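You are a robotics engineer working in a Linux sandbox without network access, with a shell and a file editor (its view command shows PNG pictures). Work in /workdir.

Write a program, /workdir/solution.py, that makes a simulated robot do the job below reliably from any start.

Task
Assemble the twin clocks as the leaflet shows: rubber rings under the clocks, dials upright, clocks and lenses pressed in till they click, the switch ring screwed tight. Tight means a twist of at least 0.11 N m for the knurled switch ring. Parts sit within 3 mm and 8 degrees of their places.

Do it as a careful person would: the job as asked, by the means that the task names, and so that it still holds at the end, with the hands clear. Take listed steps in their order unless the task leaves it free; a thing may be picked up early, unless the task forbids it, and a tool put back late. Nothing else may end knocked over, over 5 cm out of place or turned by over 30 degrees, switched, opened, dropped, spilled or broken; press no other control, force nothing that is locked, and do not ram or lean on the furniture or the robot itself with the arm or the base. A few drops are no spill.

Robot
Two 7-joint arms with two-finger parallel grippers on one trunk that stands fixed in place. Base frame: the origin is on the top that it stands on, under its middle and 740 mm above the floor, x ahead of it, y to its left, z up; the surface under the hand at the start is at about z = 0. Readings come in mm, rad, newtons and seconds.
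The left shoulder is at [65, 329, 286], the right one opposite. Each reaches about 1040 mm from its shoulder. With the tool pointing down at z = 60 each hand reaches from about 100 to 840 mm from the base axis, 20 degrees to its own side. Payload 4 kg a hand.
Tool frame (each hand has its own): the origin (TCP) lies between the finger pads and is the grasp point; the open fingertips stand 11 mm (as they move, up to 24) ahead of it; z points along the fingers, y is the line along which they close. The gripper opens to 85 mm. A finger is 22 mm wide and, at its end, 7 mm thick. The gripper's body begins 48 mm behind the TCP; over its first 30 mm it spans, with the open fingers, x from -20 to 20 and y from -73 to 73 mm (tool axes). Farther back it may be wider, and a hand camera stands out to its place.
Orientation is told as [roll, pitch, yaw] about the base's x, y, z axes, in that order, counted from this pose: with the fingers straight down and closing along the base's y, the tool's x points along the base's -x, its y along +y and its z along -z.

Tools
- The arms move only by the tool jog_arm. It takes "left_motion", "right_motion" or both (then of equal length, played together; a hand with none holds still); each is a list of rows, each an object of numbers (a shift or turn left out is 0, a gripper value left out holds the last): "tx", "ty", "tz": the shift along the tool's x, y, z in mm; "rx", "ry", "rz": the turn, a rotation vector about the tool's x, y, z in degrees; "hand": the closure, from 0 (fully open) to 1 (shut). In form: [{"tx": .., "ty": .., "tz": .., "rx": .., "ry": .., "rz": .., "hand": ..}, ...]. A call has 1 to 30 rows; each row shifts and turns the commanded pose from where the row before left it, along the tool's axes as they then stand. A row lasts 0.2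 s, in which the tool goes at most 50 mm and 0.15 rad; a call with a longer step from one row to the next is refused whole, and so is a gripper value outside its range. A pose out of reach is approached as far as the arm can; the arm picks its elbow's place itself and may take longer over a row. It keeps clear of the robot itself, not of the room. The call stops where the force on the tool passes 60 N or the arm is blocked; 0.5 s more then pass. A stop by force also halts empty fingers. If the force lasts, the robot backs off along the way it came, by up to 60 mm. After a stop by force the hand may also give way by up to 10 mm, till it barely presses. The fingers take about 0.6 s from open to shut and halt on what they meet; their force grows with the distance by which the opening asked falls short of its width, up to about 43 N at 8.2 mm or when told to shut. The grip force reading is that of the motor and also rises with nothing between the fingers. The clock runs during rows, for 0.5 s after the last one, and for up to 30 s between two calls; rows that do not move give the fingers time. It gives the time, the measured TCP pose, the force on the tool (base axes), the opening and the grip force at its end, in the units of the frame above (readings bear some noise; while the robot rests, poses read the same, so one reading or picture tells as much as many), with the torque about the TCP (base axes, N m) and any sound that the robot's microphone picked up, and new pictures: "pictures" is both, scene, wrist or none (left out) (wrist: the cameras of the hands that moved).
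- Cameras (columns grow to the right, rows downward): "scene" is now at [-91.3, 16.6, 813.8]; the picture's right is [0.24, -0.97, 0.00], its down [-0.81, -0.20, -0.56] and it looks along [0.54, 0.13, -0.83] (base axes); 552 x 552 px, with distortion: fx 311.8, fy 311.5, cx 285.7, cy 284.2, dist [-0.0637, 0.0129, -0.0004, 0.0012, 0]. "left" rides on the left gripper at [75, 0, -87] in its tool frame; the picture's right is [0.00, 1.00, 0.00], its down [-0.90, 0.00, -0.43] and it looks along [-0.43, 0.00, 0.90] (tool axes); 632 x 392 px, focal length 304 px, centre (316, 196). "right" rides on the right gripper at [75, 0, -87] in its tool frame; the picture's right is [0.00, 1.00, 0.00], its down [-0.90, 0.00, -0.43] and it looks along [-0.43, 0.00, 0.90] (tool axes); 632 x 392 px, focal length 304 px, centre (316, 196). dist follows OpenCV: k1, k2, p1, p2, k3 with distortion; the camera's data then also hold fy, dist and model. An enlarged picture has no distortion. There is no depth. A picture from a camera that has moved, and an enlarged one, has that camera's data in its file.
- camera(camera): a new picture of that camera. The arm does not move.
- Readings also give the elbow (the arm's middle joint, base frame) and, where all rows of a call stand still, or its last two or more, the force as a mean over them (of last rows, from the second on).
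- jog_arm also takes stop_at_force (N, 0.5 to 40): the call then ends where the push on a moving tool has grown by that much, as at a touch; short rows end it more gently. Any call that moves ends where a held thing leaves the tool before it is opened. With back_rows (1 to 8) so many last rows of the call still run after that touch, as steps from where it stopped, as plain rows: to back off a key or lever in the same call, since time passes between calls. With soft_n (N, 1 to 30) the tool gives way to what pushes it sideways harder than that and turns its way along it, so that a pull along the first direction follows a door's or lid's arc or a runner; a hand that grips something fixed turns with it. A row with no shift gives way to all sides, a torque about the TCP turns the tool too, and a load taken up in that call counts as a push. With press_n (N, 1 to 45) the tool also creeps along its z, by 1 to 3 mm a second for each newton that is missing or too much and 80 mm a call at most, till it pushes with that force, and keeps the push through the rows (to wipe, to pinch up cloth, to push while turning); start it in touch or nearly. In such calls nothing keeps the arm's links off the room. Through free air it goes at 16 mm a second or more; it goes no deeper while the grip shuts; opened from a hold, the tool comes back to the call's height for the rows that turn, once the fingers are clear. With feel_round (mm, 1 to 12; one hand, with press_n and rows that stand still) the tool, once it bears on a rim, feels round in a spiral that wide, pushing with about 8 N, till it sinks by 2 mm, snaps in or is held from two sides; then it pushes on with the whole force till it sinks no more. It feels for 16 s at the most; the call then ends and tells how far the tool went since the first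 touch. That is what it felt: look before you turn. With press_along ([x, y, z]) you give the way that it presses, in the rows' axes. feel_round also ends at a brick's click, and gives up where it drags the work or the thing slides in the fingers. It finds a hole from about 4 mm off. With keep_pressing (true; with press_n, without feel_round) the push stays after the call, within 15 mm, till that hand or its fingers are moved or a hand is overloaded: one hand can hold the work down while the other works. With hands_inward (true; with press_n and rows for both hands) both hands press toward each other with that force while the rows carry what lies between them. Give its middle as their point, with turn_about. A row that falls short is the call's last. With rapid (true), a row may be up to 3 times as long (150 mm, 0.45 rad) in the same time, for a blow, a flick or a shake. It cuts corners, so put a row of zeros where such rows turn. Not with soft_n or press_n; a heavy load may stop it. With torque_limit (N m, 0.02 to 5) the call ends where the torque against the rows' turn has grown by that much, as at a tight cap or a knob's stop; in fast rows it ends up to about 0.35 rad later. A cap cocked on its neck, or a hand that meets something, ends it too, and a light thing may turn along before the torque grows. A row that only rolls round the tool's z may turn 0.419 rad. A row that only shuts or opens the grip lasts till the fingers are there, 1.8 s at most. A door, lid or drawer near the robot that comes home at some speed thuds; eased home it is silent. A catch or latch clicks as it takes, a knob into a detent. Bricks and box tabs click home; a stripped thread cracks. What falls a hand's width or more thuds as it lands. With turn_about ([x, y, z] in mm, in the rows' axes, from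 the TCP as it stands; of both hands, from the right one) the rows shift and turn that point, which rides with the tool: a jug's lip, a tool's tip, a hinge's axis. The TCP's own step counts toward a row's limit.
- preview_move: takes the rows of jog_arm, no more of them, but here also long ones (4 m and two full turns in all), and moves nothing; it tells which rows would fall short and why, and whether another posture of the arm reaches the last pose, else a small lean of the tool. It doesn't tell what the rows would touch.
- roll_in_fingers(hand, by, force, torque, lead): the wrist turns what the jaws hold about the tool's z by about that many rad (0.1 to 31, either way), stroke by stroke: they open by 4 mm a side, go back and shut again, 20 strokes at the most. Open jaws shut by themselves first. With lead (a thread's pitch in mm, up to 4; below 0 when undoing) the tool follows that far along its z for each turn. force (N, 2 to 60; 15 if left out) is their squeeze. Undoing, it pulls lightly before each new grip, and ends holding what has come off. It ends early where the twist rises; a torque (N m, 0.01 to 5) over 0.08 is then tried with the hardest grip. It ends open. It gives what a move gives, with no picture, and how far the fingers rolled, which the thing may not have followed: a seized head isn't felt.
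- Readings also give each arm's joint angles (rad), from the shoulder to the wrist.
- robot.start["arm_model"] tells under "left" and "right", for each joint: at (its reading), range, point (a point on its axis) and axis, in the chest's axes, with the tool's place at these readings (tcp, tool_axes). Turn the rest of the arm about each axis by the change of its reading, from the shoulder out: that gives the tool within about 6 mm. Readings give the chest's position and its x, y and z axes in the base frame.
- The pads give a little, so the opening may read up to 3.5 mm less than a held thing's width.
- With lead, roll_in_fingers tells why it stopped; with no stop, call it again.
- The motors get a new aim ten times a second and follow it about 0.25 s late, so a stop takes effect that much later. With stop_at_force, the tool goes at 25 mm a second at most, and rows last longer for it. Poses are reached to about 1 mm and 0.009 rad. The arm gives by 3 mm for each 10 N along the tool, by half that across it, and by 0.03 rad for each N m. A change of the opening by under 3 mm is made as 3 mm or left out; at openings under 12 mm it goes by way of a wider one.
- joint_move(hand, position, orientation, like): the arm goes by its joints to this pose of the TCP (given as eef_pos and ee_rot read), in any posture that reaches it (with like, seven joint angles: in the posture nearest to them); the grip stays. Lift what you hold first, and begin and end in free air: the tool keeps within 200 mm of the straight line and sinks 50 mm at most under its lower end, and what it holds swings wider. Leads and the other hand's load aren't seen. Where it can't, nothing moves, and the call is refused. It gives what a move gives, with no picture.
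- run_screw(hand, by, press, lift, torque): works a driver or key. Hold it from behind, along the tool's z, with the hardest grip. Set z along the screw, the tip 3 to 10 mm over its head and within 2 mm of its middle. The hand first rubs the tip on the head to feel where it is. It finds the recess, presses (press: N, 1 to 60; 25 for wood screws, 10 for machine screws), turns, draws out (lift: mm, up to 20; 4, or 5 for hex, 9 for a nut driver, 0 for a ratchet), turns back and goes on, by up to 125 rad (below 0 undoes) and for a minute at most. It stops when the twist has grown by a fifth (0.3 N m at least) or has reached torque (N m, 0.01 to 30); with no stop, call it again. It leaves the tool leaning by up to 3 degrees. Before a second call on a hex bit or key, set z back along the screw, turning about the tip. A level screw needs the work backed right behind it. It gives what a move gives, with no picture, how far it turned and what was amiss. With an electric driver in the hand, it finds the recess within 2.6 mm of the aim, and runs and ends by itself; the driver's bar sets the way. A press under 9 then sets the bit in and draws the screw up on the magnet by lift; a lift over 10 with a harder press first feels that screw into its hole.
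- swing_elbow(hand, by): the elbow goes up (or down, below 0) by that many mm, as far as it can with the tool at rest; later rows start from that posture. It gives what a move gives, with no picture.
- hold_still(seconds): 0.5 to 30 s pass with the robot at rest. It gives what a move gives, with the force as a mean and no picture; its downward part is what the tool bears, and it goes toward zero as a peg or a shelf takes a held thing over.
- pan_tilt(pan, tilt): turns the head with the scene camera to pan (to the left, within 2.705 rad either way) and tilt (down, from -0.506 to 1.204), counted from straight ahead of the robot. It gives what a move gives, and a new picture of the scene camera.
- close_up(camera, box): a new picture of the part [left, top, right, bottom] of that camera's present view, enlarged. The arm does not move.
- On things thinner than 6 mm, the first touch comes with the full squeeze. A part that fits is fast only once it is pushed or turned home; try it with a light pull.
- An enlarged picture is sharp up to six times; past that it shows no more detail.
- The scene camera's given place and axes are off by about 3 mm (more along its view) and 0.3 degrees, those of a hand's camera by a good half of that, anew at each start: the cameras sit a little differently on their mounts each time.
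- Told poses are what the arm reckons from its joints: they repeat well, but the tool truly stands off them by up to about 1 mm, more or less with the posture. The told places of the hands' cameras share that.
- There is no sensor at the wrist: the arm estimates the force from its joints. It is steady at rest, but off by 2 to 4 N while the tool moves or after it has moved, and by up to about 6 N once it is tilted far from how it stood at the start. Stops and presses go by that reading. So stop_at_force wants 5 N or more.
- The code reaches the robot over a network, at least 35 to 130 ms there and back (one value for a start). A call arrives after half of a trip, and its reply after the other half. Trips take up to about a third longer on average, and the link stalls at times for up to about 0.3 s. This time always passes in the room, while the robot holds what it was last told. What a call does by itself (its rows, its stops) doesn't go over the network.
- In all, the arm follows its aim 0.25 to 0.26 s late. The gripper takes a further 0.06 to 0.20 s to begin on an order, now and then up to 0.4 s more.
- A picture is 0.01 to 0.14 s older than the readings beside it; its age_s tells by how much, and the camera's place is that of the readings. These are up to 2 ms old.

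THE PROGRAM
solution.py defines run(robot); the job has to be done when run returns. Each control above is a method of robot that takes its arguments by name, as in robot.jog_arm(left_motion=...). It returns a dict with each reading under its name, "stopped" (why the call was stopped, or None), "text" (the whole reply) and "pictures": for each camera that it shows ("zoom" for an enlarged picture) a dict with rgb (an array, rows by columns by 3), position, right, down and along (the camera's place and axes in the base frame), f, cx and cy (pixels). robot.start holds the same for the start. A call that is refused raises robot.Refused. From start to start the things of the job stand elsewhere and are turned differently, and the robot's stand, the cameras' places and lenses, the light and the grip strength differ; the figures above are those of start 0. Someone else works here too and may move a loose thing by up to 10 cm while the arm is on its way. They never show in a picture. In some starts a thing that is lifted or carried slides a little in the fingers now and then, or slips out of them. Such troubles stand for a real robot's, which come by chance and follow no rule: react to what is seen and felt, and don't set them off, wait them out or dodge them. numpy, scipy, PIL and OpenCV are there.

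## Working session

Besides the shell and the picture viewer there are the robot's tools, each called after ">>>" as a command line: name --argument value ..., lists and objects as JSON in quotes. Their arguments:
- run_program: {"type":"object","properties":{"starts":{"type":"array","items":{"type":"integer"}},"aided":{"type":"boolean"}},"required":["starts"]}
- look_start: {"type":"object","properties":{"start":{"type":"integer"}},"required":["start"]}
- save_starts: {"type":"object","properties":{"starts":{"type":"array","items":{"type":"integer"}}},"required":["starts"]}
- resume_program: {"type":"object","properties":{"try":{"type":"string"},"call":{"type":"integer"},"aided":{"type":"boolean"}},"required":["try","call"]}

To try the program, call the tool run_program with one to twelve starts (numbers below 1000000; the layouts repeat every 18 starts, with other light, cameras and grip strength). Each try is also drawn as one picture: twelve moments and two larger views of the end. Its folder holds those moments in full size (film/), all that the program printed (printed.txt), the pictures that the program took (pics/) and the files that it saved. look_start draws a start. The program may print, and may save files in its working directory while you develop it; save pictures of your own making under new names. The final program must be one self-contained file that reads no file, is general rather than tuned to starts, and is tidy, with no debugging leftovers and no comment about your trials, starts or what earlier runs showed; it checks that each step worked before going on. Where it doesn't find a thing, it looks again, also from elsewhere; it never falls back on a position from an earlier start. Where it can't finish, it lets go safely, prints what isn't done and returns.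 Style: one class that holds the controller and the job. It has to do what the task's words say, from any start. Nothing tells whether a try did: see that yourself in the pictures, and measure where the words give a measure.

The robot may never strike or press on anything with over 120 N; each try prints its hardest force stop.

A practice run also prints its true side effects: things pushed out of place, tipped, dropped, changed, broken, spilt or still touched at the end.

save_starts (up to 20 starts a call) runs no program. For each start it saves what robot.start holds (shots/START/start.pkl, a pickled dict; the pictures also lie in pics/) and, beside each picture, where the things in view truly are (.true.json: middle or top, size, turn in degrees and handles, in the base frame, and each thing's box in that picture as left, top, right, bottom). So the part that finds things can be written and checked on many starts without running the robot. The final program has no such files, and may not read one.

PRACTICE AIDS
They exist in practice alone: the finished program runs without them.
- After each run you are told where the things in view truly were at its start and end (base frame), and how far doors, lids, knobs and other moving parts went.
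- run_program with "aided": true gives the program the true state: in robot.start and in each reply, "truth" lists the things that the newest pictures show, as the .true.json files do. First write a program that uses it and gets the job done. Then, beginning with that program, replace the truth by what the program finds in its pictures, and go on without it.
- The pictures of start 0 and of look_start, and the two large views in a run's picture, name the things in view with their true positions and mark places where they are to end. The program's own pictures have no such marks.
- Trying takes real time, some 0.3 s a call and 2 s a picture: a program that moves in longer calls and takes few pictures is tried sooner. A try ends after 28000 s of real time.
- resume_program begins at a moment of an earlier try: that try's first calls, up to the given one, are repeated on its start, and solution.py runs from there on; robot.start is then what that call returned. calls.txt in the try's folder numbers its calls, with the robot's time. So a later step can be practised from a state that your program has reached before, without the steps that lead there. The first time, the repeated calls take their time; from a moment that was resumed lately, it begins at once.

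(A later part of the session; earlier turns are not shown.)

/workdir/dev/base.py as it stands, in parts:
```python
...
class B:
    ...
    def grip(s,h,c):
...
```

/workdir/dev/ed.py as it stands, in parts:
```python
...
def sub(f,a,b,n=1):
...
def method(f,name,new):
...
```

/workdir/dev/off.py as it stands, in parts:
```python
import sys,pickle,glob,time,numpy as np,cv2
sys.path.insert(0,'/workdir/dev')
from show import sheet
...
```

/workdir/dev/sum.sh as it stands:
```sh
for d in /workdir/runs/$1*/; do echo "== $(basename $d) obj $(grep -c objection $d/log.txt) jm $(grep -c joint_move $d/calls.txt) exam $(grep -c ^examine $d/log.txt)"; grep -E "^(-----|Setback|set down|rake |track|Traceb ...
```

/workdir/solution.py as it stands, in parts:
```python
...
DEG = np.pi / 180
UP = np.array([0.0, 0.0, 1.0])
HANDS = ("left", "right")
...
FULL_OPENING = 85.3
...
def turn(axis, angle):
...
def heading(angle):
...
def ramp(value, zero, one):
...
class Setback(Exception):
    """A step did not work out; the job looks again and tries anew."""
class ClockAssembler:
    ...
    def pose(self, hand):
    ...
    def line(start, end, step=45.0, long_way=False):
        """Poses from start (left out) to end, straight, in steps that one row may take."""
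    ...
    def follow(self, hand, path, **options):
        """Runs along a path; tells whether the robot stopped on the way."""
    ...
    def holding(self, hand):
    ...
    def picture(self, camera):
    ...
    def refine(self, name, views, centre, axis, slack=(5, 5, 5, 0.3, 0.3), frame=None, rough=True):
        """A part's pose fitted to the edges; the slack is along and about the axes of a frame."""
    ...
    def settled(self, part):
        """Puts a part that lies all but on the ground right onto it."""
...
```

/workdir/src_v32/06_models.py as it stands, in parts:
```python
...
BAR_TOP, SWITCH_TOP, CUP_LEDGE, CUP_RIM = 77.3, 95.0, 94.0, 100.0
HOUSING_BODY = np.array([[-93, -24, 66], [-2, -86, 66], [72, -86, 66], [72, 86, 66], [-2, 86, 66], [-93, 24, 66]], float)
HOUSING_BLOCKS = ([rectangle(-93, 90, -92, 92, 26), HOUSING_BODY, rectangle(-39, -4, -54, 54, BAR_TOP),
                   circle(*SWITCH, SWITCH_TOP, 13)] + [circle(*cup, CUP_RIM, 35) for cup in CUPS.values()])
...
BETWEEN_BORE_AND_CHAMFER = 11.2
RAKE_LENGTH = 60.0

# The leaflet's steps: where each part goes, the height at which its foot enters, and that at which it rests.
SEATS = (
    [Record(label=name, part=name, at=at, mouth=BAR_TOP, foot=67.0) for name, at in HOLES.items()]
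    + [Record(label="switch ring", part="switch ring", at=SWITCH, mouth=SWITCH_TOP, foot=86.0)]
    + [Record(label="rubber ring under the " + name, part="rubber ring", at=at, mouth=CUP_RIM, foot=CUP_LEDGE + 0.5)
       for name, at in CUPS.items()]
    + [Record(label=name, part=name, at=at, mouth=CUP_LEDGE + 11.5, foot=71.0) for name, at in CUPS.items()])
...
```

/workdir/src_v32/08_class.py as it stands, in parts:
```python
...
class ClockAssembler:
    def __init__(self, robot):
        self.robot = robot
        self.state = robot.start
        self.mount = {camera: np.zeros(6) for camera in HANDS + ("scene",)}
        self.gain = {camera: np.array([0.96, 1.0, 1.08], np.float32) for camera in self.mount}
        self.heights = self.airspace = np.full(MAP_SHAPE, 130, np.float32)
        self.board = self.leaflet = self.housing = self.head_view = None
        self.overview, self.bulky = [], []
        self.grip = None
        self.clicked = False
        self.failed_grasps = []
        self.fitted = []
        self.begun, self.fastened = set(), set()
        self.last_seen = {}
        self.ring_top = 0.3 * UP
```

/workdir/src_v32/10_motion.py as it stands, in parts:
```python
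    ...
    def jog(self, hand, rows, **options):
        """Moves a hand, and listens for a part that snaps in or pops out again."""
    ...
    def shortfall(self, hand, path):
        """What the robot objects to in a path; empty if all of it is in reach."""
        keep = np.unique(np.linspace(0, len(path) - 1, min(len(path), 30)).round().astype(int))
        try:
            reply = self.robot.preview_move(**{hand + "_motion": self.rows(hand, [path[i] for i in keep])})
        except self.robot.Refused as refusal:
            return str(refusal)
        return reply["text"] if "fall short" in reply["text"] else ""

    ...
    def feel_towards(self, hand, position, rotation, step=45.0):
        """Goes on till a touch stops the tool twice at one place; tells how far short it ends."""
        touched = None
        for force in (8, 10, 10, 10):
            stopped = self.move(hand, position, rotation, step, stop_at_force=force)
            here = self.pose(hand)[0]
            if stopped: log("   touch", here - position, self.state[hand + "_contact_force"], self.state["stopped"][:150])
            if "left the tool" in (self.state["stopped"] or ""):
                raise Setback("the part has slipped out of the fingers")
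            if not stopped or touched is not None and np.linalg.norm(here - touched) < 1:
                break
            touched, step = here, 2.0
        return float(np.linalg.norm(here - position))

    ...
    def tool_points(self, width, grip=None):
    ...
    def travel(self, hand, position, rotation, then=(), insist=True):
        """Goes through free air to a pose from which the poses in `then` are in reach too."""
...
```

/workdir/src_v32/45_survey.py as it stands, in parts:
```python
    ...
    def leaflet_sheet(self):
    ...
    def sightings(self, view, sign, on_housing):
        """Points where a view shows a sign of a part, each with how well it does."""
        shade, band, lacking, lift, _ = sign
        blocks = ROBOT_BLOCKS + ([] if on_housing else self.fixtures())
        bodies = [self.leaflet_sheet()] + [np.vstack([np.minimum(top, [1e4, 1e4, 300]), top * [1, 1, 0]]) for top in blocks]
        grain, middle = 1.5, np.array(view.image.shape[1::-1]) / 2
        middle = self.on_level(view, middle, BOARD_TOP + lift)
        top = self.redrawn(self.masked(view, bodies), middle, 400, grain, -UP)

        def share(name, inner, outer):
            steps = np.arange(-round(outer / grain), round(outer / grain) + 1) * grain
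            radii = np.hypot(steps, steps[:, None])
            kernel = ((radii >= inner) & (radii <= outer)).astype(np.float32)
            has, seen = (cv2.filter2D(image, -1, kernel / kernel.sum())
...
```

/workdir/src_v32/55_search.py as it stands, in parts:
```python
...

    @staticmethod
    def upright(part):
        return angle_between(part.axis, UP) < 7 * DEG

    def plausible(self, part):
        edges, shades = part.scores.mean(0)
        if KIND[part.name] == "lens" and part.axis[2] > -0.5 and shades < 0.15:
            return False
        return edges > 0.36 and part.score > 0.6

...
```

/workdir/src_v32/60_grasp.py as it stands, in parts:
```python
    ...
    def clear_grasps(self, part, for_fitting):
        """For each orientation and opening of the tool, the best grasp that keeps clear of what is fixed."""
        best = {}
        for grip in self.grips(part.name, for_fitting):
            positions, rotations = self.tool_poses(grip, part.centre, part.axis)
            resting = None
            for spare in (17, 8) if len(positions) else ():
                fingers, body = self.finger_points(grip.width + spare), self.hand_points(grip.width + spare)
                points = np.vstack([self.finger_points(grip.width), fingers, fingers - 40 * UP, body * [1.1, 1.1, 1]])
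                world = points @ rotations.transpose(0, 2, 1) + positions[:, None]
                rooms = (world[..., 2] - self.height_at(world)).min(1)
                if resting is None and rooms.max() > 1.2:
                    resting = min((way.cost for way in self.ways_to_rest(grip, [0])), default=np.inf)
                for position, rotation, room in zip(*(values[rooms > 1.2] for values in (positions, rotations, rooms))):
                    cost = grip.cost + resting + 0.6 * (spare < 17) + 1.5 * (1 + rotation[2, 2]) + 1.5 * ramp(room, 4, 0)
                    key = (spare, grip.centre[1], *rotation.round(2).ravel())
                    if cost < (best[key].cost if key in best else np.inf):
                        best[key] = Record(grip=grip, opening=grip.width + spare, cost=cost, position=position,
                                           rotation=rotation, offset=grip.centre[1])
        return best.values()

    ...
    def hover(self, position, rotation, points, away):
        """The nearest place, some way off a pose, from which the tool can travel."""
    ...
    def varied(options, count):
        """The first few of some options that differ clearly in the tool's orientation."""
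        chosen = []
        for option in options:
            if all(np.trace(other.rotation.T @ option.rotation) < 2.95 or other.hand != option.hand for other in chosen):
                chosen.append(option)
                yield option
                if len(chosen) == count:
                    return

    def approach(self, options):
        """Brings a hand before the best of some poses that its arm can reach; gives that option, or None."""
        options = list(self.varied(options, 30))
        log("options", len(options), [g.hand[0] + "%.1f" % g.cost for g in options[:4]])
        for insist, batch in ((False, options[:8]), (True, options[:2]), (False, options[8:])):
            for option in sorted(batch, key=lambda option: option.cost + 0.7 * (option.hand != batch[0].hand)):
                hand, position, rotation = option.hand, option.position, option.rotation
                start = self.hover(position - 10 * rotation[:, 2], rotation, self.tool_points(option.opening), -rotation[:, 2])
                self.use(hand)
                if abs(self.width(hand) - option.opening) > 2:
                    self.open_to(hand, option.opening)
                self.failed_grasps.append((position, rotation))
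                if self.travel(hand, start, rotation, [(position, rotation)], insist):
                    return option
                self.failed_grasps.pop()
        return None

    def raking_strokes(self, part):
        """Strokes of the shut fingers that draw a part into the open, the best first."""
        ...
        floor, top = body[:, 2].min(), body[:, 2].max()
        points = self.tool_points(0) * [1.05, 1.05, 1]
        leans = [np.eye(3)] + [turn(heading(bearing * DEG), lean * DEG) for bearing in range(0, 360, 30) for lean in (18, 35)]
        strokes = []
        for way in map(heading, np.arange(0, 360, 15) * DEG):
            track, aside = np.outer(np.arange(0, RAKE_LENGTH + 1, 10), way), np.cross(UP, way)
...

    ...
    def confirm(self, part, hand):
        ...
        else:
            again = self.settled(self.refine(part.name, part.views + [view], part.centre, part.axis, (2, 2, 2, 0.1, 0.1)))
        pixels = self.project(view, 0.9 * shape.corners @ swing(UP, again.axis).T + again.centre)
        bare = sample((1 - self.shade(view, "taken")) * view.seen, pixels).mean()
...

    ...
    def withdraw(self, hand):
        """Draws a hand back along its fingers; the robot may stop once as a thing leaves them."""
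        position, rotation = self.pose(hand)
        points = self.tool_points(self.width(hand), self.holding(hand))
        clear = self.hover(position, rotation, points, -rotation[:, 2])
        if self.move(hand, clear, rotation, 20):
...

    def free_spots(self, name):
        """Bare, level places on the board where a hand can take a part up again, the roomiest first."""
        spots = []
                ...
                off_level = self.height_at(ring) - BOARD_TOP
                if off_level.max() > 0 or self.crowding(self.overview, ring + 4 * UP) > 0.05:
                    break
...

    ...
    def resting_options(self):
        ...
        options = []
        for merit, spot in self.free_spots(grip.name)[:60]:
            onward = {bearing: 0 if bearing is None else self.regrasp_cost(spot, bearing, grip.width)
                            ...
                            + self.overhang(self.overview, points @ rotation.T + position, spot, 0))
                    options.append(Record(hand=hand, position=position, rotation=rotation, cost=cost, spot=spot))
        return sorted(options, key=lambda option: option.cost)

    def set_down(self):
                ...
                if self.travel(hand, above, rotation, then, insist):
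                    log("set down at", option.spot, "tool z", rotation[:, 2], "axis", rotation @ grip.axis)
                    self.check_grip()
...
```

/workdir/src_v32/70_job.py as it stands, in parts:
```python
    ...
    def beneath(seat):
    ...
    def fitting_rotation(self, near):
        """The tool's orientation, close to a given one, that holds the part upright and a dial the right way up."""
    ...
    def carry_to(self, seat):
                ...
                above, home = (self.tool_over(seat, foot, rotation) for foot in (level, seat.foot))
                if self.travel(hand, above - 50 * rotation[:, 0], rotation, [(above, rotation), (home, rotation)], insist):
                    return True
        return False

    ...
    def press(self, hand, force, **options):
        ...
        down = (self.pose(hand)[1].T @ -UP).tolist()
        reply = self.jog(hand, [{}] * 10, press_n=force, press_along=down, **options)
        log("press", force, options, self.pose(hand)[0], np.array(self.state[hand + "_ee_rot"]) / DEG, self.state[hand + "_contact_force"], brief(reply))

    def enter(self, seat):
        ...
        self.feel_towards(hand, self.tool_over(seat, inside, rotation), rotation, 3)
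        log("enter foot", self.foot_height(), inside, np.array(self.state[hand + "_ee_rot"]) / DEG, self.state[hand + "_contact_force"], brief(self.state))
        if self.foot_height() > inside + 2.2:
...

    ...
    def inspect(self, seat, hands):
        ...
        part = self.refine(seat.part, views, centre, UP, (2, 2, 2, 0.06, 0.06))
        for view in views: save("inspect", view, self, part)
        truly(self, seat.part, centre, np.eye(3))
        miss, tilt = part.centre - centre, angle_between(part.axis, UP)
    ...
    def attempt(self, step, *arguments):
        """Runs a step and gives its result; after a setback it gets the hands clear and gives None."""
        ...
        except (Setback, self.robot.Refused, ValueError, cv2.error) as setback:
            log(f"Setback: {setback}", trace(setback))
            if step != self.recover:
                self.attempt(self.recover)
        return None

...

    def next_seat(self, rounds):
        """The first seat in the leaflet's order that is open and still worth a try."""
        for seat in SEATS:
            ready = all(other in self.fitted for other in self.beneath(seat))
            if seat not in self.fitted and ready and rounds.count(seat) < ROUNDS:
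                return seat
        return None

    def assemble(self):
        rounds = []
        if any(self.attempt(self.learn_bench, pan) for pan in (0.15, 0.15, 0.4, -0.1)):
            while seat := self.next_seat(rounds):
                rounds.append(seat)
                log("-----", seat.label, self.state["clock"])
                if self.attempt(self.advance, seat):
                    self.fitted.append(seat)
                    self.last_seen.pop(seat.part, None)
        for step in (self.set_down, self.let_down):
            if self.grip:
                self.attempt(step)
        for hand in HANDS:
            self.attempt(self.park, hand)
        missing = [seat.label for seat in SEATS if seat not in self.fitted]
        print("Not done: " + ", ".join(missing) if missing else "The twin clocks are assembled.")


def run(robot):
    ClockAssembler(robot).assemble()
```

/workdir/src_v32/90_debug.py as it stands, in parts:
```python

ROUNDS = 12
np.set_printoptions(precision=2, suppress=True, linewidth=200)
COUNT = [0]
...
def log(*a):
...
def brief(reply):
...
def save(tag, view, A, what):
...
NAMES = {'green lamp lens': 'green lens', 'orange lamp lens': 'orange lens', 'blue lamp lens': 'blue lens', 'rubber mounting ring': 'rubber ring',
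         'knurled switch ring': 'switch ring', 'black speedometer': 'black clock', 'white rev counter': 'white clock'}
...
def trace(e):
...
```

```bash
cd /workdir && python - <<'E'
import sys
sys.path.insert(0,'/workdir/dev')
from ed import sub, method
sub('06_models.py','''HOUSING_BODY = np.array([[-93, -24, 66], [-2, -86, 66], [72, -86, 66], [72, 86, 66], [-2, 86, 66], [-93, 24, 66]], float)
''','''HOUSING_BODY = np.array([(x, y, 66.0) for x, y in ((-93, -24), (-2, -86), (72, -86), (72, 86), (-2, 86), (-93, 24))])
''')
sub('06_models.py','''RAKE_LENGTH = 60.0
''','''RAKE_LENGTH = 60.0
ROUNDS_PER_SEAT, TIME_ALLOWED = 12, 5000.0
''')
sub('10_motion.py','''            if stopped: log("   touch", here - position, self.state[hand + "_contact_force"], self.state["stopped"][:150])
''','''            if stopped: log("   touch", here - position, self.state[hand + "_contact_force"], self.state["stopped"][:150])  # DEBUG
''')
sub('10_motion.py','''            except self.robot.Refused as refusal:
                log("joint move refused", str(refusal)[:200])
''','''            except self.robot.Refused:
                log("joint move refused")
                continue
''')
sub('45_survey.py','''        bodies = [self.leaflet_sheet()] + [np.vstack([np.minimum(top, [1e4, 1e4, 300]), top * [1, 1, 0]]) for top in blocks]
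''','''        bodies = [np.vstack([np.minimum(top, [np.inf, np.inf, 300]), top * [1, 1, 0]]) for top in blocks]
        bodies.append(self.leaflet_sheet())
''')
sub('60_grasp.py','''                for position, rotation, room in zip(*(values[rooms > 1.2] for values in (positions, rotations, rooms))):
                    cost = grip.cost + resting + 0.6 * (spare < 17) + 1.5 * (1 + rotation[2, 2]) + 1.5 * ramp(room, 4, 0)
''','''                for position, rotation, room in zip(*(values[rooms > 1.2] for values in (positions, rotations, rooms))):
                    cost = grip.cost + resting + 0.6 * (spare < 17) + 1.5 * (1 + rotation[2, 2] + ramp(room, 4, 0))
''')
sub('60_grasp.py','''            if all(np.trace(other.rotation.T @ option.rotation) < 2.95 or other.hand != option.hand for other in chosen):
''','''            if all(np.trace(other.rotation.T @ option.rotation) < 2.95 for other in chosen if other.hand == option.hand):
'''.replace("if all(np.trace(other.rotation.T @ option.rotation) < 2.95 for other in chosen if other.hand == option.hand):",
"rivals = [other for other in chosen if other.hand == option.hand]\n            if all(np.trace(other.rotation.T @ option.rotation) < 2.95 for other in rivals):"))
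sub('60_grasp.py','''                start = self.hover(position - 10 * rotation[:, 2], rotation, self.tool_points(option.opening), -rotation[:, 2])
''','''                back = -rotation[:, 2]
                start = self.hover(position + 10 * back, rotation, self.tool_points(option.opening), back)
''')
sub('60_grasp.py','''        leans = [np.eye(3)] + [turn(heading(bearing * DEG), lean * DEG) for bearing in range(0, 360, 30) for lean in (18, 35)]
''','''        leans = [np.eye(3)] + [turn(heading(bearing * DEG), lean * DEG)
                               for bearing in range(0, 360, 30) for lean in (18, 35)]
''')
sub('60_grasp.py','''            again = self.settled(self.refine(part.name, part.views + [view], part.centre, part.axis, (2, 2, 2, 0.1, 0.1)))
''','''            again = self.refine(part.name, part.views + [view], part.centre, part.axis, (2, 2, 2, 0.1, 0.1))
            again = self.settled(again)
''')
sub('70_job.py','''                if self.travel(hand, above - 50 * rotation[:, 0], rotation, [(above, rotation), (home, rotation)], insist):
''','''                then = [(above, rotation), (home, rotation)]
                if self.travel(hand, above - 50 * rotation[:, 0], rotation, then, insist):
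''')
sub('70_job.py','''        reply = self.jog(hand, [{}] * 10''','''        self.jog(hand, [{}] * 10''')
sub('70_job.py','''self.state[hand + "_contact_force"], brief(reply))''','''self.state[hand + "_contact_force"], brief(self.state))''')
sub('70_job.py','''        for view in views: save("inspect", view, self, part)
''','''        for view in views: save("inspect", view, self, part)  # DEBUG
''')
sub('70_job.py','''            log(f"Setback: {setback}", trace(setback))
            if step != self.recover:
''','''            log(f"Setback: {setback}", trace(setback))
            if step != self.recover:
                self.hindrance = str(setback)
''')
method('70_job.py','next_seat','''
    def next_seat(self, rounds):
        """The first seat in the leaflet's order that is open and still worth a try."""
        for seat in SEATS:
            ready = all(other in self.fitted for other in self.beneath(seat))
            if seat not in self.fitted and ready and rounds.count(seat) < ROUNDS_PER_SEAT:
                return seat
        return None
''')
method('70_job.py','assemble','''
    def assemble(self):
        """Fills the seats one by one, then puts down what is still held and takes both hands clear."""
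        rounds = []
        if any(self.attempt(self.learn_bench, pan) for pan in (0.15, 0.15, 0.4, -0.1)):
            while (seat := self.next_seat(rounds)) and self.state["clock"] < TIME_ALLOWED:
                rounds.append(seat)
                log("-----", seat.label, self.state["clock"])
                if self.attempt(self.advance, seat):
                    self.fitted.append(seat)
                    self.last_seen.pop(seat.part, None)
        for step in (self.set_down, self.let_down):
            if self.grip:
                self.attempt(step)
        for hand in HANDS:
            self.attempt(self.park, hand)
        missing = [seat.label for seat in SEATS if seat not in self.fitted]
        if missing:
            print(f"Not done: {', '.join(missing)}. Last hindrance: {self.hindrance}.")
        else:
            print("The twin clocks are assembled.")
''')
sub('08_class.py','''        self.ring_top = 0.3 * UP
''','''        self.ring_top = 0.3 * UP
        self.hindrance = "none"
''')
sub('90_debug.py','ROUNDS = 12\n','')
sub('60_grasp.py','''    def free_spots(self, name):
        """Bare, level places on the board where a hand can take a part up again, the roomiest first."""''','''    def free_spots(self, name, tolerance):
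        """Bare, level places on the board where a hand can take a part up again, the roomiest first."""''')
sub('60_grasp.py','ring + 4 * UP) > 0.05:','ring + 4 * UP) > tolerance:')
sub('60_grasp.py','''        for merit, spot in self.free_spots(grip.name)[:60]:''','''        for merit, spot in (self.free_spots(grip.name, 0.05) or self.free_spots(grip.name, 0.6))[:60]:''')
E
cat > final.py <<'E'
"""Builds the final file: src without the dev-only piece and without its debug statements."""
import ast, glob, re, sys
text = "".join(open(f).read() for f in sorted(glob.glob('/workdir/src/*.py')) if 'debug' not in f)
lines = [l for l in text.splitlines() if not re.match(r'\s*(log|save|truly)\(', l) and not l.endswith('# DEBUG')]
text = "\n".join(lines).rstrip() + "\n"
tree = ast.parse(text)
open(sys.argv[1] if len(sys.argv) > 1 else '/workdir/solution.py', 'w').write(text)
print(len(lines), 'lines; long:', [i + 1 for i, l in enumerate(lines) if len(l) > 120])
names = [n.id for n in ast.walk(tree) if isinstance(n, ast.Name) and isinstance(n.ctx, ast.Load)]
attrs = [n.attr for n in ast.walk(tree) if isinstance(n, ast.Attribute) and isinstance(n.ctx, ast.Load)]
print('debug left:', [n for n in ('log', 'save', 'truly', 'trace', 'brief') if n in names])
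for node in tree.body:
    for n in ast.walk(node) if isinstance(node, ast.Assign) else ():
        if isinstance(n, ast.Name) and isinstance(n.ctx, ast.Store) and n.id not in names: print('unused', n.id)
    if isinstance(node, ast.FunctionDef) and node.name not in names and node.name != 'run': print('unused', node.name)
for f in ast.walk(tree):
    if isinstance(f, ast.FunctionDef):
        if f.name not in attrs + names + ['run', '__init__']: print('unused method', f.name)
        loads = {n.id for n in ast.walk(f) if isinstance(n, ast.Name) and isinstance(n.ctx, ast.Load)}
        for n in ast.walk(f):
            if isinstance(n, ast.Name) and isinstance(n.ctx, ast.Store) and n.id not in loads and n.id != '_': print('unused local', f.name, n.id)
        for a in f.args.args:
            if a.arg not in loads and a.arg not in ('_',): print('unused arg', f.name, a.arg)
stores = {n.attr for n in ast.walk(tree) if isinstance(n, ast.Attribute) and isinstance(n.ctx, ast.Store)}
keys = {k.arg for n in ast.walk(tree) if isinstance(n, ast.Call) and getattr(n.func, 'id', '') == 'Record' for k in n.keywords if k.arg}
print('attrs never read:', (stores | keys) - set(attrs))
E
python final.py /tmp/final.py
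```

```text
1882 lines; long: []
debug left: []
unused arg plausible self
unused local enter position
attrs never read: {'spot'}
```

```bash
cd /workdir && python - <<'E'
import sys
sys.path.insert(0,'/workdir/dev')
from ed import sub, method
sub('55_search.py','''    def plausible(self, part):''','''    @staticmethod
    def plausible(part):''')
sub('70_job.py','''        position, rotation = self.pose(hand)
        rotation = self.fitting_rotation(rotation)
        level''','''        rotation = self.fitting_rotation(self.pose(hand)[1])
        level''')
sub('60_grasp.py','cost=cost, spot=spot))','cost=cost))')
sub('60_grasp.py','log("set down at", option.spot,','log("set down at", option.position,')
open('/workdir/src/90_debug.py','a').write('''

DROPS = 1.0
if DROPS:
    import sys as _sys
    _rng = np.random.default_rng()
    _plan = {}
    _glide, _advance = ClockAssembler.glide, ClockAssembler.advance
    def _a(self, seat):
        self.seat_now = seat.label
        _plan.setdefault(seat.label, _rng.choice(["pick", "travel", "enter"], p=[0.35, 0.5, 0.15]) if _rng.random() < DROPS else None)
        return _advance(self, seat)
    def _g(self, hand, path):
        caller = _sys._getframe(1).f_code.co_name
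        outer = _sys._getframe(2).f_code.co_name
        if self.holding(hand) and _plan.get(self.seat_now) == caller and outer != "park":
            _plan[self.seat_now] = None
            dense = [pose for a, b in zip([self.pose(hand)] + path, path) for pose in self.line(a, b, 48)]
            k = len(dense) - 1 if caller == "pick" else int(_rng.integers(len(dense)))
            if k: self.follow(hand, dense[:k])
            rows = self.rows(hand, dense[k:k + 2])
            rows[0]["hand"] = float(np.clip(1 - (self.grip.width + 8) / FULL_OPENING, 0, 1))
            self.jog(hand, rows)
            p, R = self.pose(hand)
            log("Setback DROP", self.grip.name, caller, (p + R @ self.grip.centre).round(), "housing", ((p + R @ self.grip.centre - [*self.housing[:2], 0]) @ turn(UP, self.housing[2])).round())
            self.jog(hand, [{"hand": 1.0}])
            self.picture("scene")
            t = [t for t in self.robot.camera(camera="scene").get("truth") or [] if NAMES.get(t["name"]) == self.grip.name]
            log("Setback LANDED", [(np.round(x["centre"]).tolist(), x["tilt"]) for x in t])
            raise Setback("injected")
        return _glide(self, hand, path)
    ClockAssembler.glide, ClockAssembler.advance = _g, _a
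''')
E
sed -i 's/            self.picture("scene")\n//' src/90_debug.py; python - <<'E'
s=open('/workdir/src/90_debug.py').read().replace('            self.picture("scene")\n','')
open('/workdir/src/90_debug.py','w').write(s)
E
python final.py /tmp/final.py; sh build.sh
```

```text
1882 lines; long: []
debug left: []
attrs never read: set()
```

>>> run_program --starts '[301,302,304,307]' --aided true

```text
start 301: the program ran to its end; ended at 2384 s after 1824 calls; force stops 0; side effects: none; picture: runs/033_start301/film.png
truly, at the start (base frame, mm): clock housing middle [319.0, 50.0, 59.0], turned -90.0 degrees; rubber mounting ring middle [361.0, 285.0, 24.0], turned -90.0 degrees; rubber mounting ring middle [441.0, 259.0, 19.0], turned 97.0 degrees; green lamp lens middle [298.0, 252.0, 30.0], turned 151.0 degrees; orange lamp lens middle [215.0, 241.0, 30.0], turned 46.0 degrees; blue lamp lens middle [261.0, 285.0, 30.0], turned -90.0 degrees; black speedometer middle [312.0, -199.0, 42.0], turned -129.0 degrees; white rev counter middle [366.0, -95.0, 42.0], turned -115.0 degrees; knurled switch ring middle [266.0, -130.0, 23.0], turned -90.0 degrees; clocks leaflet middle [598.0, 73.0, 133.0], turned -91.0 degrees; clock parts board middle [321.0, 50.0, 13.0], turned -90.0 degrees
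truly, at the end (base frame, mm): clock housing middle [319.0, 50.0, 59.0], turned -90.0 degrees; rubber mounting ring middle [370.0, 100.0, 100.0], turned -94.0 degrees; rubber mounting ring middle [369.0, 0.0, 100.0], turned -104.0 degrees; green lamp lens middle [303.0, 86.0, 79.0], turned 162.0 degrees; blue lamp lens middle [303.0, 14.0, 79.0], turned 180.0 degrees; black speedometer middle [369.0, 100.0, 95.0], turned -89.0 degrees; white rev counter middle [369.0, 0.0, 95.0], turned -91.0 degrees; knurled switch ring middle [332.0, 41.0, 69.0], turned 142.0 degrees; yellow duster middle [359.0, -493.0, 22.0], its own corners [[418.0, -470.0, 5.0], [465.0, -534.0, 17.0], [309.0, -435.0, 43.0], [354.0, -403.0, 1.0]], 20% lying open; water tub middle [516.0, 550.0, 28.0], turned -90.0 degrees
Not done: switch ring. Last hindrance: injected.

start 302: the program ran to its end; ended at 948 s after 637 calls; force stops 0; side effects: none; picture: runs/033_start302/film.png
truly, at the start (base frame, mm): clock housing middle [269.0, 50.0, 59.0], turned -90.0 degrees; rubber mounting ring middle [278.0, 297.0, 24.0], turned -8.0 degrees; rubber mounting ring middle [311.0, 193.0, 24.0], turned -90.0 degrees; green lamp lens middle [169.0, 211.0, 30.0], turned 70.0 degrees; orange lamp lens middle [211.0, 195.0, 30.0], turned -90.0 degrees; blue lamp lens middle [187.0, 291.0, 30.0], turned 26.0 degrees; black speedometer middle [316.0, -175.0, 42.0], turned -70.0 degrees; white rev counter middle [316.0, -95.0, 42.0], turned -115.0 degrees; knurled switch ring middle [216.0, -130.0, 23.0], turned -90.0 degrees; clocks leaflet middle [527.0, -56.0, 133.0], turned -82.0 degrees; clock parts board middle [271.0, 50.0, 13.0], turned -90.0 degrees; yellow duster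 middle [309.0, -493.0, 22.0], its own corners [[368.0, -470.0, 5.0], [415.0, -534.0, 17.0], [259.0, -435.0, 43.0], [304.0, -403.0, 1.0]], 20% lying open
truly, at the end (base frame, mm): clock housing middle [269.0, 50.0, 59.0], turned -90.0 degrees; rubber mounting ring middle [319.0, 100.0, 100.0], turned -9.0 degrees; rubber mounting ring middle [319.0, 0.0, 100.0], turned -91.0 degrees; green lamp lens middle [253.0, 86.0, 79.0], turned 162.0 degrees; orange lamp lens middle [253.0, 50.0, 79.0], turned -82.0 degrees; blue lamp lens middle [253.0, 14.0, 79.0], turned -6.0 degrees; black speedometer middle [319.0, 100.0, 95.0], turned -90.0 degrees; white rev counter middle [319.0, 0.0, 95.0], turned -90.0 degrees; knurled switch ring middle [202.0, 50.0, 91.0], turned -96.0 degrees; yellow duster middle [309.0, -493.0, 22.0], its own corners [[368.0, -470.0, 5.0], [415.0, -534.0, 17.0], [259.0, -435.0, 43.0], [304.0, -403.0, 1.0]], 20% lying open; water tub middle [466.0, 550.0, 28.0], turned -90.0 degrees
The twin clocks are assembled.

start 304: the program ran to its end; ended at 950 s after 643 calls; force stops 0; side effects: none; picture: runs/033_start304/film.png
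truly, at the start (base frame, mm): clock housing middle [319.0, 50.0, 59.0], turned -90.0 degrees; rubber mounting ring middle [422.0, 280.0, 24.0], turned 111.0 degrees; rubber mounting ring middle [361.0, 193.0, 24.0], turned -90.0 degrees; green lamp lens middle [261.0, 240.0, 30.0], turned -90.0 degrees; orange lamp lens middle [261.0, 195.0, 30.0], turned -90.0 degrees; blue lamp lens middle [200.0, 250.0, 12.0], turned -90.0 degrees; black speedometer middle [366.0, -175.0, 42.0], turned -70.0 degrees; white rev counter middle [366.0, -95.0, 42.0], turned -115.0 degrees; knurled switch ring middle [266.0, -130.0, 23.0], turned -90.0 degrees; clocks leaflet middle [586.0, 97.0, 133.0], turned -89.0 degrees; clock parts board middle [321.0, 50.0, 13.0], turned -90.0 degrees
truly, at the end (base frame, mm): clock housing middle [319.0, 50.0, 59.0], turned -90.0 degrees; rubber mounting ring middle [351.0, 53.0, 90.0], turned 134.0 degrees; rubber mounting ring middle [369.0, 100.0, 100.0], turned -89.0 degrees; green lamp lens middle [303.0, 86.0, 79.0], turned -96.0 degrees; orange lamp lens middle [303.0, 50.0, 79.0], turned -82.0 degrees; blue lamp lens middle [303.0, 14.0, 79.0], turned -132.0 degrees; black speedometer middle [369.0, 100.0, 95.0], turned -90.0 degrees; white rev counter middle [366.0, -95.0, 42.0], turned -115.0 degrees; knurled switch ring middle [252.0, 50.0, 91.0], turned -96.0 degrees; yellow duster middle [359.0, -493.0, 22.0], its own corners [[418.0, -470.0, 5.0], [465.0, -534.0, 17.0], [309.0, -435.0, 43.0], [354.0, -403.0, 1.0]], 20% lying open; water tub middle [516.0, 550.0, 28.0], turned -90.0 degrees
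Not done: rubber ring under the white clock, white clock. Last hindrance: injected.

start 307: the program ran to its end; ended at 3006 s after 2147 calls; force stops 0; side effects: green lens on the floor; picture: runs/033_start307/film.png
truly, at the start (base frame, mm): clock housing middle [319.0, 50.0, 59.0], turned -90.0 degrees; rubber mounting ring middle [317.0, 300.0, 24.0], turned -7.0 degrees; rubber mounting ring middle [405.0, 210.0, 24.0], turned 53.0 degrees; green lamp lens middle [261.0, 240.0, 30.0], turned -90.0 degrees; orange lamp lens middle [330.0, 212.0, 30.0], turned 90.0 degrees; blue lamp lens middle [175.0, 286.0, 12.0], turned -112.0 degrees; black speedometer middle [371.0, -194.0, 42.0], turned 28.0 degrees; white rev counter middle [366.0, -95.0, 42.0], turned -115.0 degrees; knurled switch ring middle [266.0, -130.0, 23.0], turned -90.0 degrees; clocks leaflet middle [592.0, 95.0, 133.0], turned -91.0 degrees; clock parts board middle [321.0, 50.0, 13.0], turned -90.0 degrees; water tub middle [516.0, 550.0, 28.0], turned -90.0 degrees
truly, at the end (base frame, mm): clock housing middle [319.0, 50.0, 59.0], turned -90.0 degrees; rubber mounting ring middle [369.0, 100.0, 100.0], turned -5.0 degrees; rubber mounting ring middle [343.0, 43.0, 88.0], turned 44.0 degrees; green lamp lens middle [-291.0, -266.0, -731.0], turned 8.0 degrees; orange lamp lens middle [324.0, 23.0, 73.0], turned -24.0 degrees; blue lamp lens middle [303.0, 14.0, 79.0], turned -118.0 degrees; black speedometer middle [369.0, 100.0, 95.0], turned -89.0 degrees; white rev counter middle [366.0, -95.0, 42.0], turned -115.0 degrees; knurled switch ring middle [252.0, 50.0, 91.0], turned -99.0 degrees; yellow duster middle [359.0, -493.0, 22.0], its own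 corners [[419.0, -468.0, 6.0], [465.0, -534.0, 17.0], [309.0, -434.0, 43.0], [354.0, -403.0, 1.0]], 20% lying open; water tub middle [516.0, 550.0, 28.0], turned -90.0 degrees
Not done: green lens, orange lens, rubber ring under the white clock, white clock. Last hindrance: the right arm was stopped on its way: stopped in row 3 (right hand): the held thing left the tool; the commanded pose is now the measured one.
```

```bash
cd /workdir; for d in runs/033*/; do echo "== $d"; grep -E "^(-----|Setback|set down|rake )" $d/log.txt | sed -E 's/ arm was stopped on its way: stopped in/:/; s/the commanded.*//; /injected/d; s/tool z.*axis/ax/' | cut -c1-105 | awk '/^-----/{printf "[%s %d] ", $2, $NF; next}{printf "\n   %s ", $0}' | sed 's/Setback//' | uniq; echo; done | awk '{k=$0; sub(/\[[a-z]+ [0-9]+\].*/,"",k); if(k==p){n++} else {if(n)print "     x" n; n=0; print}; p=k}'
```

```text
== runs/033_start301/
[green 41] 
    DROP green lens pick [298. 253. 111.] housing [-21. 203. 111.] 
    LANDED [([299.0, 253.0, 30.0], 0)] [green 71] [orange 110] 
    DROP orange lens pick [215. 241. 113.] housing [-103.  191.  113.] 
    LANDED [([196.0, 252.0, 9.0], 94)] [orange 141] 
   set down at [334.65 194.73  46.21] ax [-1.  0.  0.] [orange 186] 
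   set down at [361.77 195.02  45.25] ax [-0. -0.  1.] [orange 236] [blue 281] 
    DROP blue lens enter [303.  14. 134.] housing [-16. -36. 134.] 
    LANDED [([340.0, 40.0, 73.0], 90)] [blue 315] 
   set down at [339.98 212.61  48.24] ax [-0.87 -0.5   0.  ] [blue 429] 
   set down at [247.46 -61.77  43.54] ax [-0.  0.  1.] [blue 483] [switch 521] 
   : the left: row 6 (left hand): the held thing left the tool;  [switch 552] 
   : the right: row 11 (right hand): the held thing left the tool;  [switch 586] 
   : no switch ring is to be seen  [switch 703] 
     x9
    DROP rubber ring travel [376. 176. 124.] housing [ 58. 126. 124.] 
    LANDED [([380.0, 215.0, 24.0], 0), ([442.0, 259.0, 18.0], 29)] [rubber 2078] [rubber 2110] 
    DROP rubber ring travel [397.  88. 131.] housing [ 77.  37. 131.] 
    LANDED [([369.0, 100.0, 100.0], 0), ([436.0, 159.0, 21.0], 143)] [rubber 2155] 
   set down at [370.25 244.4   45.8 ] ax [ 0. -0.  1.] [rubber 2199] [black 2247] 
    DROP black clock pick [ 313. -198.  123.] housing [  -7. -249.  123.] 
    LANDED [([313.0, -197.0, 42.0], 0)] [black 2277] [white 2318] 
    DROP white clock travel [375. -49. 165.] housing [  55. -100.  165.] 
    LANDED [([373.0, -71.0, 42.0], 0)] [white 2347] 

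== runs/033_start302/
[green 43] 
    DROP green lens travel [229. 114. 125.] housing [-40.  63. 125.] 
    LANDED [([92.0, 116.0, 9.0], 70)] [green 75] 
   set down at [ 222.63 -205.83   42.71] ax [-0. -0.  1.] [green 131] [orange 174] 
    DROP orange lens travel [247.  85. 124.] housing [-23.  36. 124.] 
    LANDED [([243.0, 253.0, 27.0], 70)] [orange 208] 
   set down at [341.79 262.88  47.4 ] ax [-0.5  -0.87  0.  ] [orange 254] 
   set down at [ 206.8  -176.83   43.55] ax [ 0. -0.  1.] [orange 305] [blue 356] 
    DROP blue lens travel [267. -34. 134.] housing [ -4. -84. 134.] 
    LANDED [([86.0, -106.0, 9.0], 92)] [blue 394] 
   set down at [ 192.93 -189.52   42.  ] ax [-0.  0.  1.] [blue 457] [switch 505] 
    DROP switch ring travel [221. -46. 114.] housing [-50. -96. 114.] 
    LANDED [([218.0, -83.0, 23.0], 0)] [switch 540] [rubber 671] 
    DROP rubber ring pick [279. 297. 105.] housing [ 10. 247. 105.] 
    LANDED [([275.0, 286.0, 24.0], 0), ([311.0, 193.0, 24.0], 0)] [rubber 705] [rubber 746] 
    DROP rubber ring enter [319.  -0. 114.] housing [ 50. -50. 114.] 
    LANDED [([319.0, 100.0, 100.0], 0), ([317.0, 1.0, 103.0], 7)] [rubber 786] [black 802] 
    DROP black clock travel [ 318. -175.  163.] housing [  48. -225.  163.] 
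    LANDED [([316.0, -173.0, 42.0], 0)] [black 835] [white 876] 
    DROP white clock pick [318. -95. 123.] housing [  46. -145.  123.] 
    LANDED [([317.0, -96.0, 42.0], 0)] [white 905] 

== runs/033_start304/
[green 43] 
    DROP green lens travel [309.  90. 129.] housing [-11.  40. 129.] 
    LANDED [([298.0, 120.0, 76.0], 0)] [green 75] [orange 159] 
    DROP orange lens pick [262. 194. 111.] housing [-57. 144. 111.] 
    LANDED [([261.0, 195.0, 30.0], 0)] [orange 192] [blue 235] 
    DROP blue lens pick [200. 250.  93.] housing [-120.  200.   93.] 
    LANDED [([185.0, 340.0, 9.0], 94)] [blue 272] 
   set down at [334.84 284.87  47.82] ax [0.5  0.87 0.  ] [blue 318] 
   set down at [ 242.87 -194.07   45.18] ax [0. 0. 1.] [blue 366] [switch 409] 
    DROP switch ring enter [252.  50. 108.] housing [-68.   0. 108.] 
    LANDED [([252.0, 50.0, 94.0], 0)] [switch 449] [rubber 561] 
    DROP rubber ring pick [362. 193. 107.] housing [ 42. 144. 107.] 
    LANDED [([422.0, 280.0, 24.0], 0), ([350.0, 188.0, 24.0], 0)] [rubber 591] [rubber 632] 
    DROP rubber ring travel [352.  70. 131.] housing [ 33.  20. 131.] 
    LANDED [([348.0, 49.0, 94.0], 104), ([369.0, 101.0, 100.0], 0)] [rubber 666] 
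   : the rubber ring lies where no hand can get at it  [rubber 681] 
     x10
    DROP black clock travel [370. -62. 138.] housing [  51. -112.  138.] 
    LANDED [([314.0, -332.0, 24.0], 0)] [black 890] 

== runs/033_start307/
[green 42] 
    DROP green lens travel [316.  70. 131.] housing [ -3.  20. 131.] 
    LANDED [([-41.0, 189.0, 9.0], 90)] [green 73] 
   : no green lens is to be seen  [green 169] 
     x10
    DROP orange lens travel [319.  29. 131.] housing [  0. -21. 131.] 
    LANDED [([325.0, 22.0, 73.0], 92)] [orange 1278] 
   : the orange lens lies where no hand can get at it  [orange 1302] 
     x10
    DROP blue lens enter [303.  15. 110.] housing [-16. -36. 110.] 
    LANDED [([303.0, 14.0, 80.0], 0)] [blue 1555] [switch 1577] 
    DROP switch ring pick [ 267. -130.  105.] housing [ -52. -180.  105.] 
    LANDED [([266.0, -128.0, 23.0], 0)] [switch 1610] [rubber 1756] 
    DROP rubber ring pick [317. 301. 106.] housing [ -2. 250. 106.] 
    LANDED [([313.0, 288.0, 24.0], 0), ([405.0, 210.0, 24.0], 0)] [rubber 1785] [rubber 1825] 
    DROP rubber ring travel [348.  46. 134.] housing [ 30.  -4. 134.] 
    LANDED [([369.0, 100.0, 100.0], 0), ([354.0, 54.0, 108.0], 6)] [rubber 1858] 
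   : no rubber ring is to be seen  [rubber 1951] 
     x10
    DROP black clock travel [330.  47. 146.] housing [ 11.  -3. 146.] 
    LANDED [([448.0, -412.0, 27.0], 83)] [black 2798] 
   set down at [ 270.48 -171.23   61.72] ax [ 0. -0.  1.] [black 2854] 
   : the black clock is not home  [black 2919] 
   set down at [362.07 222.8   66.96] ax [ 0. -0.  1.] 
   : the right: row 3 (right hand): the held thing left the tool;  [black 2960] 
```

```bash
cd /workdir && sed -n '/^----- switch ring 552/,/^----- switch ring 703/p' runs/033_start301/log.txt | cut -c1-190 | grep -v objection | head -50; grep -n -E "^(5[5-8][0-9])\." runs/033_start301/joints.txt | cut -c1-90 | tail -8
```

```text
----- switch ring 552.7
survey [ 0.03 -0.13 -0.  ] 0.81
examine switch ring [266.35 -65.33  25.  ] -> [265.43 -64.99  23.  ] [-0. -0.  1.] [0.68 0.36 0.63 0.29]
   face 0.96 -0.89
   face 0.84 -1.0
options 0 []
options 22 ['r7.3', 'l7.4', 'l7.4', 'l7.5']
grasp right [-8.    0.   21.91] [-0.64  0.    0.77] tool z [-0.37  0.53 -0.77] x [-0.44  0.63  0.64] 48 7.33
confirm [-0.18  0.27  0.  ] [0.75 0.53] 0.02
closed 31.9 33.9 [1.6, 0.1, 0.4]
width 31.9
width 31.9
in hand [0.15 0.23 0.08] [0.61 0.47] lower [-0.94  0.07  1.93] 1.02
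   askew [-4.47 -0.01  5.78] 8.07 0.82
   TRUE [ 0.1   0.66 -0.39] tilt 179 yaw 98.0
Setback: the right arm was stopped on its way: stopped in row 11 (right hand): the held thing left the tool; the commanded pose is now the measured one 
recover width 0.0 [299.2  67.4 159.5] []
----- switch ring 586.9
survey [ 0.04 -0.11 -0.  ] 0.8
examine switch ring [388.09  50.52  79.  ] -> [385.7   65.08  76.28] [-0.36  0.93 -0.02] [0.37 0.38 0.19 0.35 0.13 0.47]
examine switch ring [313.37  70.46  82.3 ] -> [322.56  87.37  73.48] [1.   0.   0.04] [0.58 0.37 0.25 0.39 0.2  0.47]
examine switch ring [448.29 274.44   7.  ] -> [466.09 260.02  13.64] [-1. -0.  0.] [0.23 0.19 0.37 0.27 0.31 0.25]
examine switch ring [450.46 249.91   7.  ] -> [465.63 261.4   12.44] [-1.    0.04 -0.04] [0.36 0.28 0.35 0.27 0.15 0.2 ]
survey [ 0.02 -0.12 -0.  ] 0.81
unfold right [-1.641, 0.253, -1.019, 1.936, 0.237, 1.086, 2.44]
examine switch ring [343.68 259.18  31.  ] -> [355.06 263.86  14.78] [-0.3  -0.95 -0.07] [0.23 0.2  0.25 0.23 0.3  0.15]
examine switch ring [251.92  49.57  91.  ] -> [251.89  49.67  77.67] [0.09 0.21 0.97] [0.42 0.43 0.24 0.36 0.49 0.42]
survey [ 0.03 -0.11 -0.  ] 0.81
Setback: no switch ring is to be seen 
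----- switch ring 703.6
205:570.8 r 6 [ 301. -116.  110.] [-0.37  0.53 -0.77] -55 [-0.56  0.94 -1.1   2.12  0.21  
206:571.6 r 1 [ 301. -116.  111.] [-0.37  0.53 -0.77] -55 [-0.56  0.94 -1.1   2.12  0.2   
207:576.4 r 2 [270. -71.  44.] [-0.37  0.53 -0.77] -55 [-0.34  1.05 -0.93  2.2   0.28  0.3
208:577.5 r 1 [270. -71.  44.] [-0.37  0.53 -0.77] -55 [-0.34  1.05 -0.93  2.2   0.28  0.3
209:578.5 r 2 [271. -71.  56.] [-0.37  0.53 -0.77] -55 [-0.36  1.02 -0.96  2.2   0.26  0.4
210:580.1 r 5 [ 301. -117.  121.] [-0.37  0.53 -0.76] -55 [-0.58  0.93 -1.13  2.11  0.2   
211:583.7 r 18 [299.  67. 160.] [ 0.36  0.28 -0.89] -25 [ 0.88  0.37 -0.38  2.13  1.03  0.
212:586.9 r 1 [299.  67. 160.] [ 0.36  0.28 -0.89] -25 [ 0.89  0.37 -0.37  2.13  1.04  0.4
```

```bash
cd /workdir && python - <<'E'
from PIL import Image
import glob,re
def pick(run,t0,n=2,cam='zoom'):
    out=[]
    for l in open(f'runs/{run}/calls.txt'):
        pass
    return out
for r in ('033_start301','033_start304','033_start307'):
    L=open(f'runs/{r}/calls.txt').read().splitlines()
    print(L[5], '|', len(L))
E
cat dev/pics.py | head -50
```

```text
6 8.2 s close_up | 1824
6 8.7 s close_up | 643
6 7.2 s close_up | 2147
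from off import *
import json
def files(run): return sorted(glob.glob(f'/workdir/runs/{run}/pics/*.png'),key=lambda f:int(f.split('/')[-1].split('_')[0]))
def load(A,run,k,cam):
    f=glob.glob(f'/workdir/runs/{run}/pics/{k:03d}_*.png')[0]; J=json.load(open(f[:-4]+'.json')); J['rgb']=cv2.imread(f)[...,::-1]
    v=A.view('scene',J); v.camera=cam; return A.remount(v,A.mount[cam])
def mounted(run):
    A=ClockAssembler(Fake)
    for f in glob.glob(f'/workdir/runs/{run}/*confirm.pkl'):
        v,_=pickle.load(open(f,'rb')); A.mount[v.camera]=np.r_[(v.position-v.told[0])@v.told[1], cv2.Rodrigues(v.told[1].T@v.axes)[0].ravel()]
    return A
if __name__=='__main__':
    run=sys.argv[1]; ims=[]; W=int(sys.argv[4]) if len(sys.argv)>4 else 230
    for f in files(run):
        if not int(sys.argv[2])<=int(f.split('/')[-1].split('_')[0])<=int(sys.argv[3]): continue
        im=cv2.imread(f)[...,::-1]
        if im.shape[0]==im.shape[1] and len(sys.argv)<6: continue
        im=np.ascontiguousarray(cv2.resize(im,(W,int(W*im.shape[0]/im.shape[1])),interpolation=cv2.INTER_AREA)); cv2.putText(im,f.split('/')[-1][:-4],(2,12),0,0.45,(255,255,0)); ims.append(im)
    sheet(ims,1380//W,'/workdir/v/a.png',1)
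```

```bash
cd /workdir && cat > dev/at.py <<'E'
"""python at.py RUN T0 T1 WIDTH [all]: contact sheet of pictures taken between two robot times"""
import sys,glob,cv2,numpy as np
def nums(run,t0,t1):
    return [int(l.split()[0]) for l in open(f'/workdir/runs/{run}/calls.txt') if l.split()[0].isdigit() and t0<=float(l.split()[1])<=t1]
def ims(run,t0,t1,kind='hand'):
    out=[]
    for k in nums(run,t0,t1):
        for f in glob.glob(f'/workdir/runs/{run}/pics/{k:03d}_*.png'):
            im=cv2.imread(f)
            if (im.shape[0]==im.shape[1])==(kind=='head') or kind=='all': out.append((k,im))
    return out
def sheet(L,W,path='/workdir/v/a.png',total=1400):
    L=[cv2.putText(cv2.resize(im,(W,int(W*im.shape[0]/im.shape[1])),interpolation=cv2.INTER_AREA),str(k),(2,14),0,0.5,(0,255,255)) for k,im in L]
    n=total//W; H=max(i.shape[0] for i in L); o=np.zeros((H*((len(L)+n-1)//n),W*min(n,len(L)),3),np.uint8)
    for j,i in enumerate(L): o[j//n*H:j//n*H+i.shape[0],j%n*W:j%n*W+W]=i
    cv2.imwrite(path,o); print(o.shape)
if __name__=='__main__':
    sheet(ims(sys.argv[1],float(sys.argv[2]),float(sys.argv[3]),*sys.argv[5:6]),int(sys.argv[4]))
E
cd dev && python - <<'E'
from at import *
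L=ims('033_start301',586,610)[:4]+ims('033_start304',666,681)[:2]+ims('033_start307',1278,1302)[:3]+ims('033_start307',1858,1950)[:3]
sheet(L,350)
E
```

```text
(651, 1400, 3)
```

View /workdir/v/a.png

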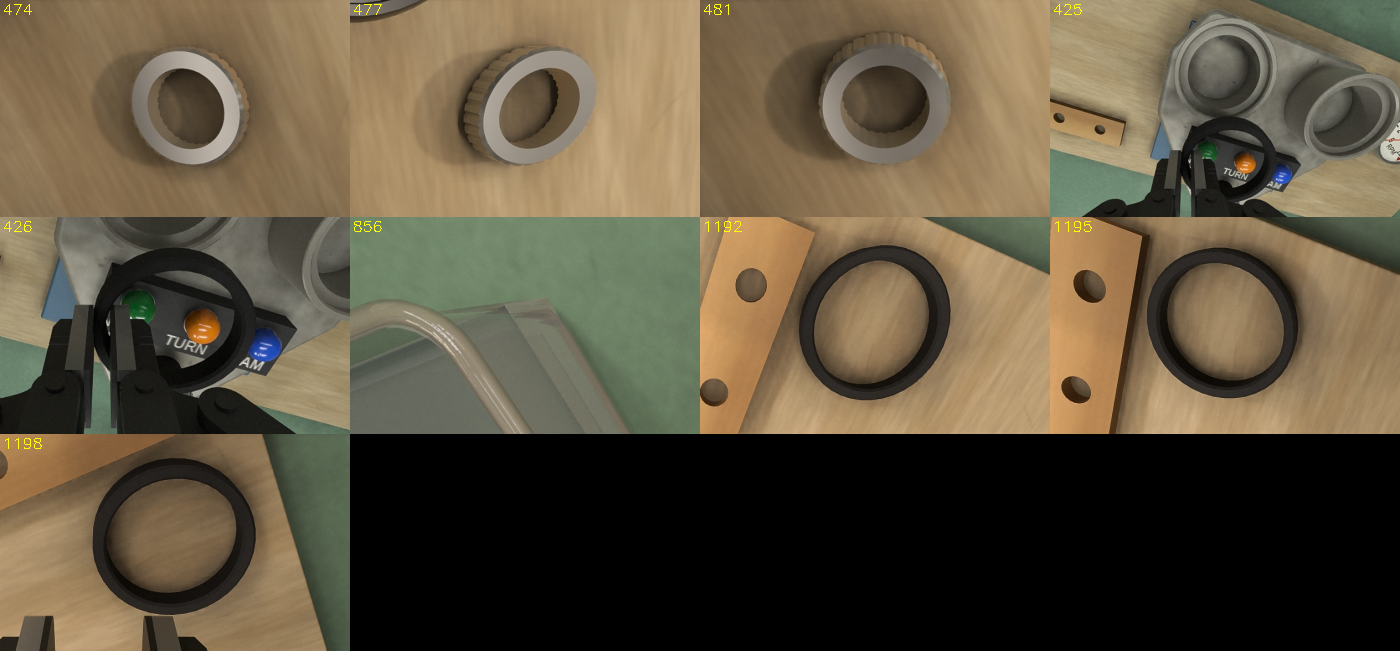

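```bash
cd /workdir && head -12 runs/033_start301/calls.txt; ls runs/033_start301/pics | sort -n | head -12; ls runs/033_start301/pics | sort -n | tail -2; tail -1 runs/033_start301/calls.txt; cat runs/033_start301/pics/474_zoom.json | tr -d ' \n' | cut -c1-600
```

```text
1 0.1 s preview_move
2 3.1 s jog_arm
3 3.2 s preview_move
4 6.7 s jog_arm
5 7.8 s pan_tilt
6 8.2 s close_up
7 8.3 s close_up
8 10.7 s preview_move
9 14.3 s jog_arm
10 14.4 s close_up
11 14.4 s preview_move
12 18.2 s jog_arm
000_left.json
000_left.png
000_right.json
000_right.png
000_scene.json
000_scene.png
006_scene.json
006_scene.png
007_zoom.json
007_zoom.png
008_zoom.json
008_zoom.png
1890_zoom.json
1890_zoom.png
1824 2384.1 s jog_arm
{"position":[206.7,-129.0,216.6],"right":[-0.9415,0.337,-0.0019],"down":[0.3034,0.8497,0.4312],"along":[0.1469,0.4054,-0.9023],"f":1156.9,"cx":683.3,"cy":612.7,"age_s":0.032}
```

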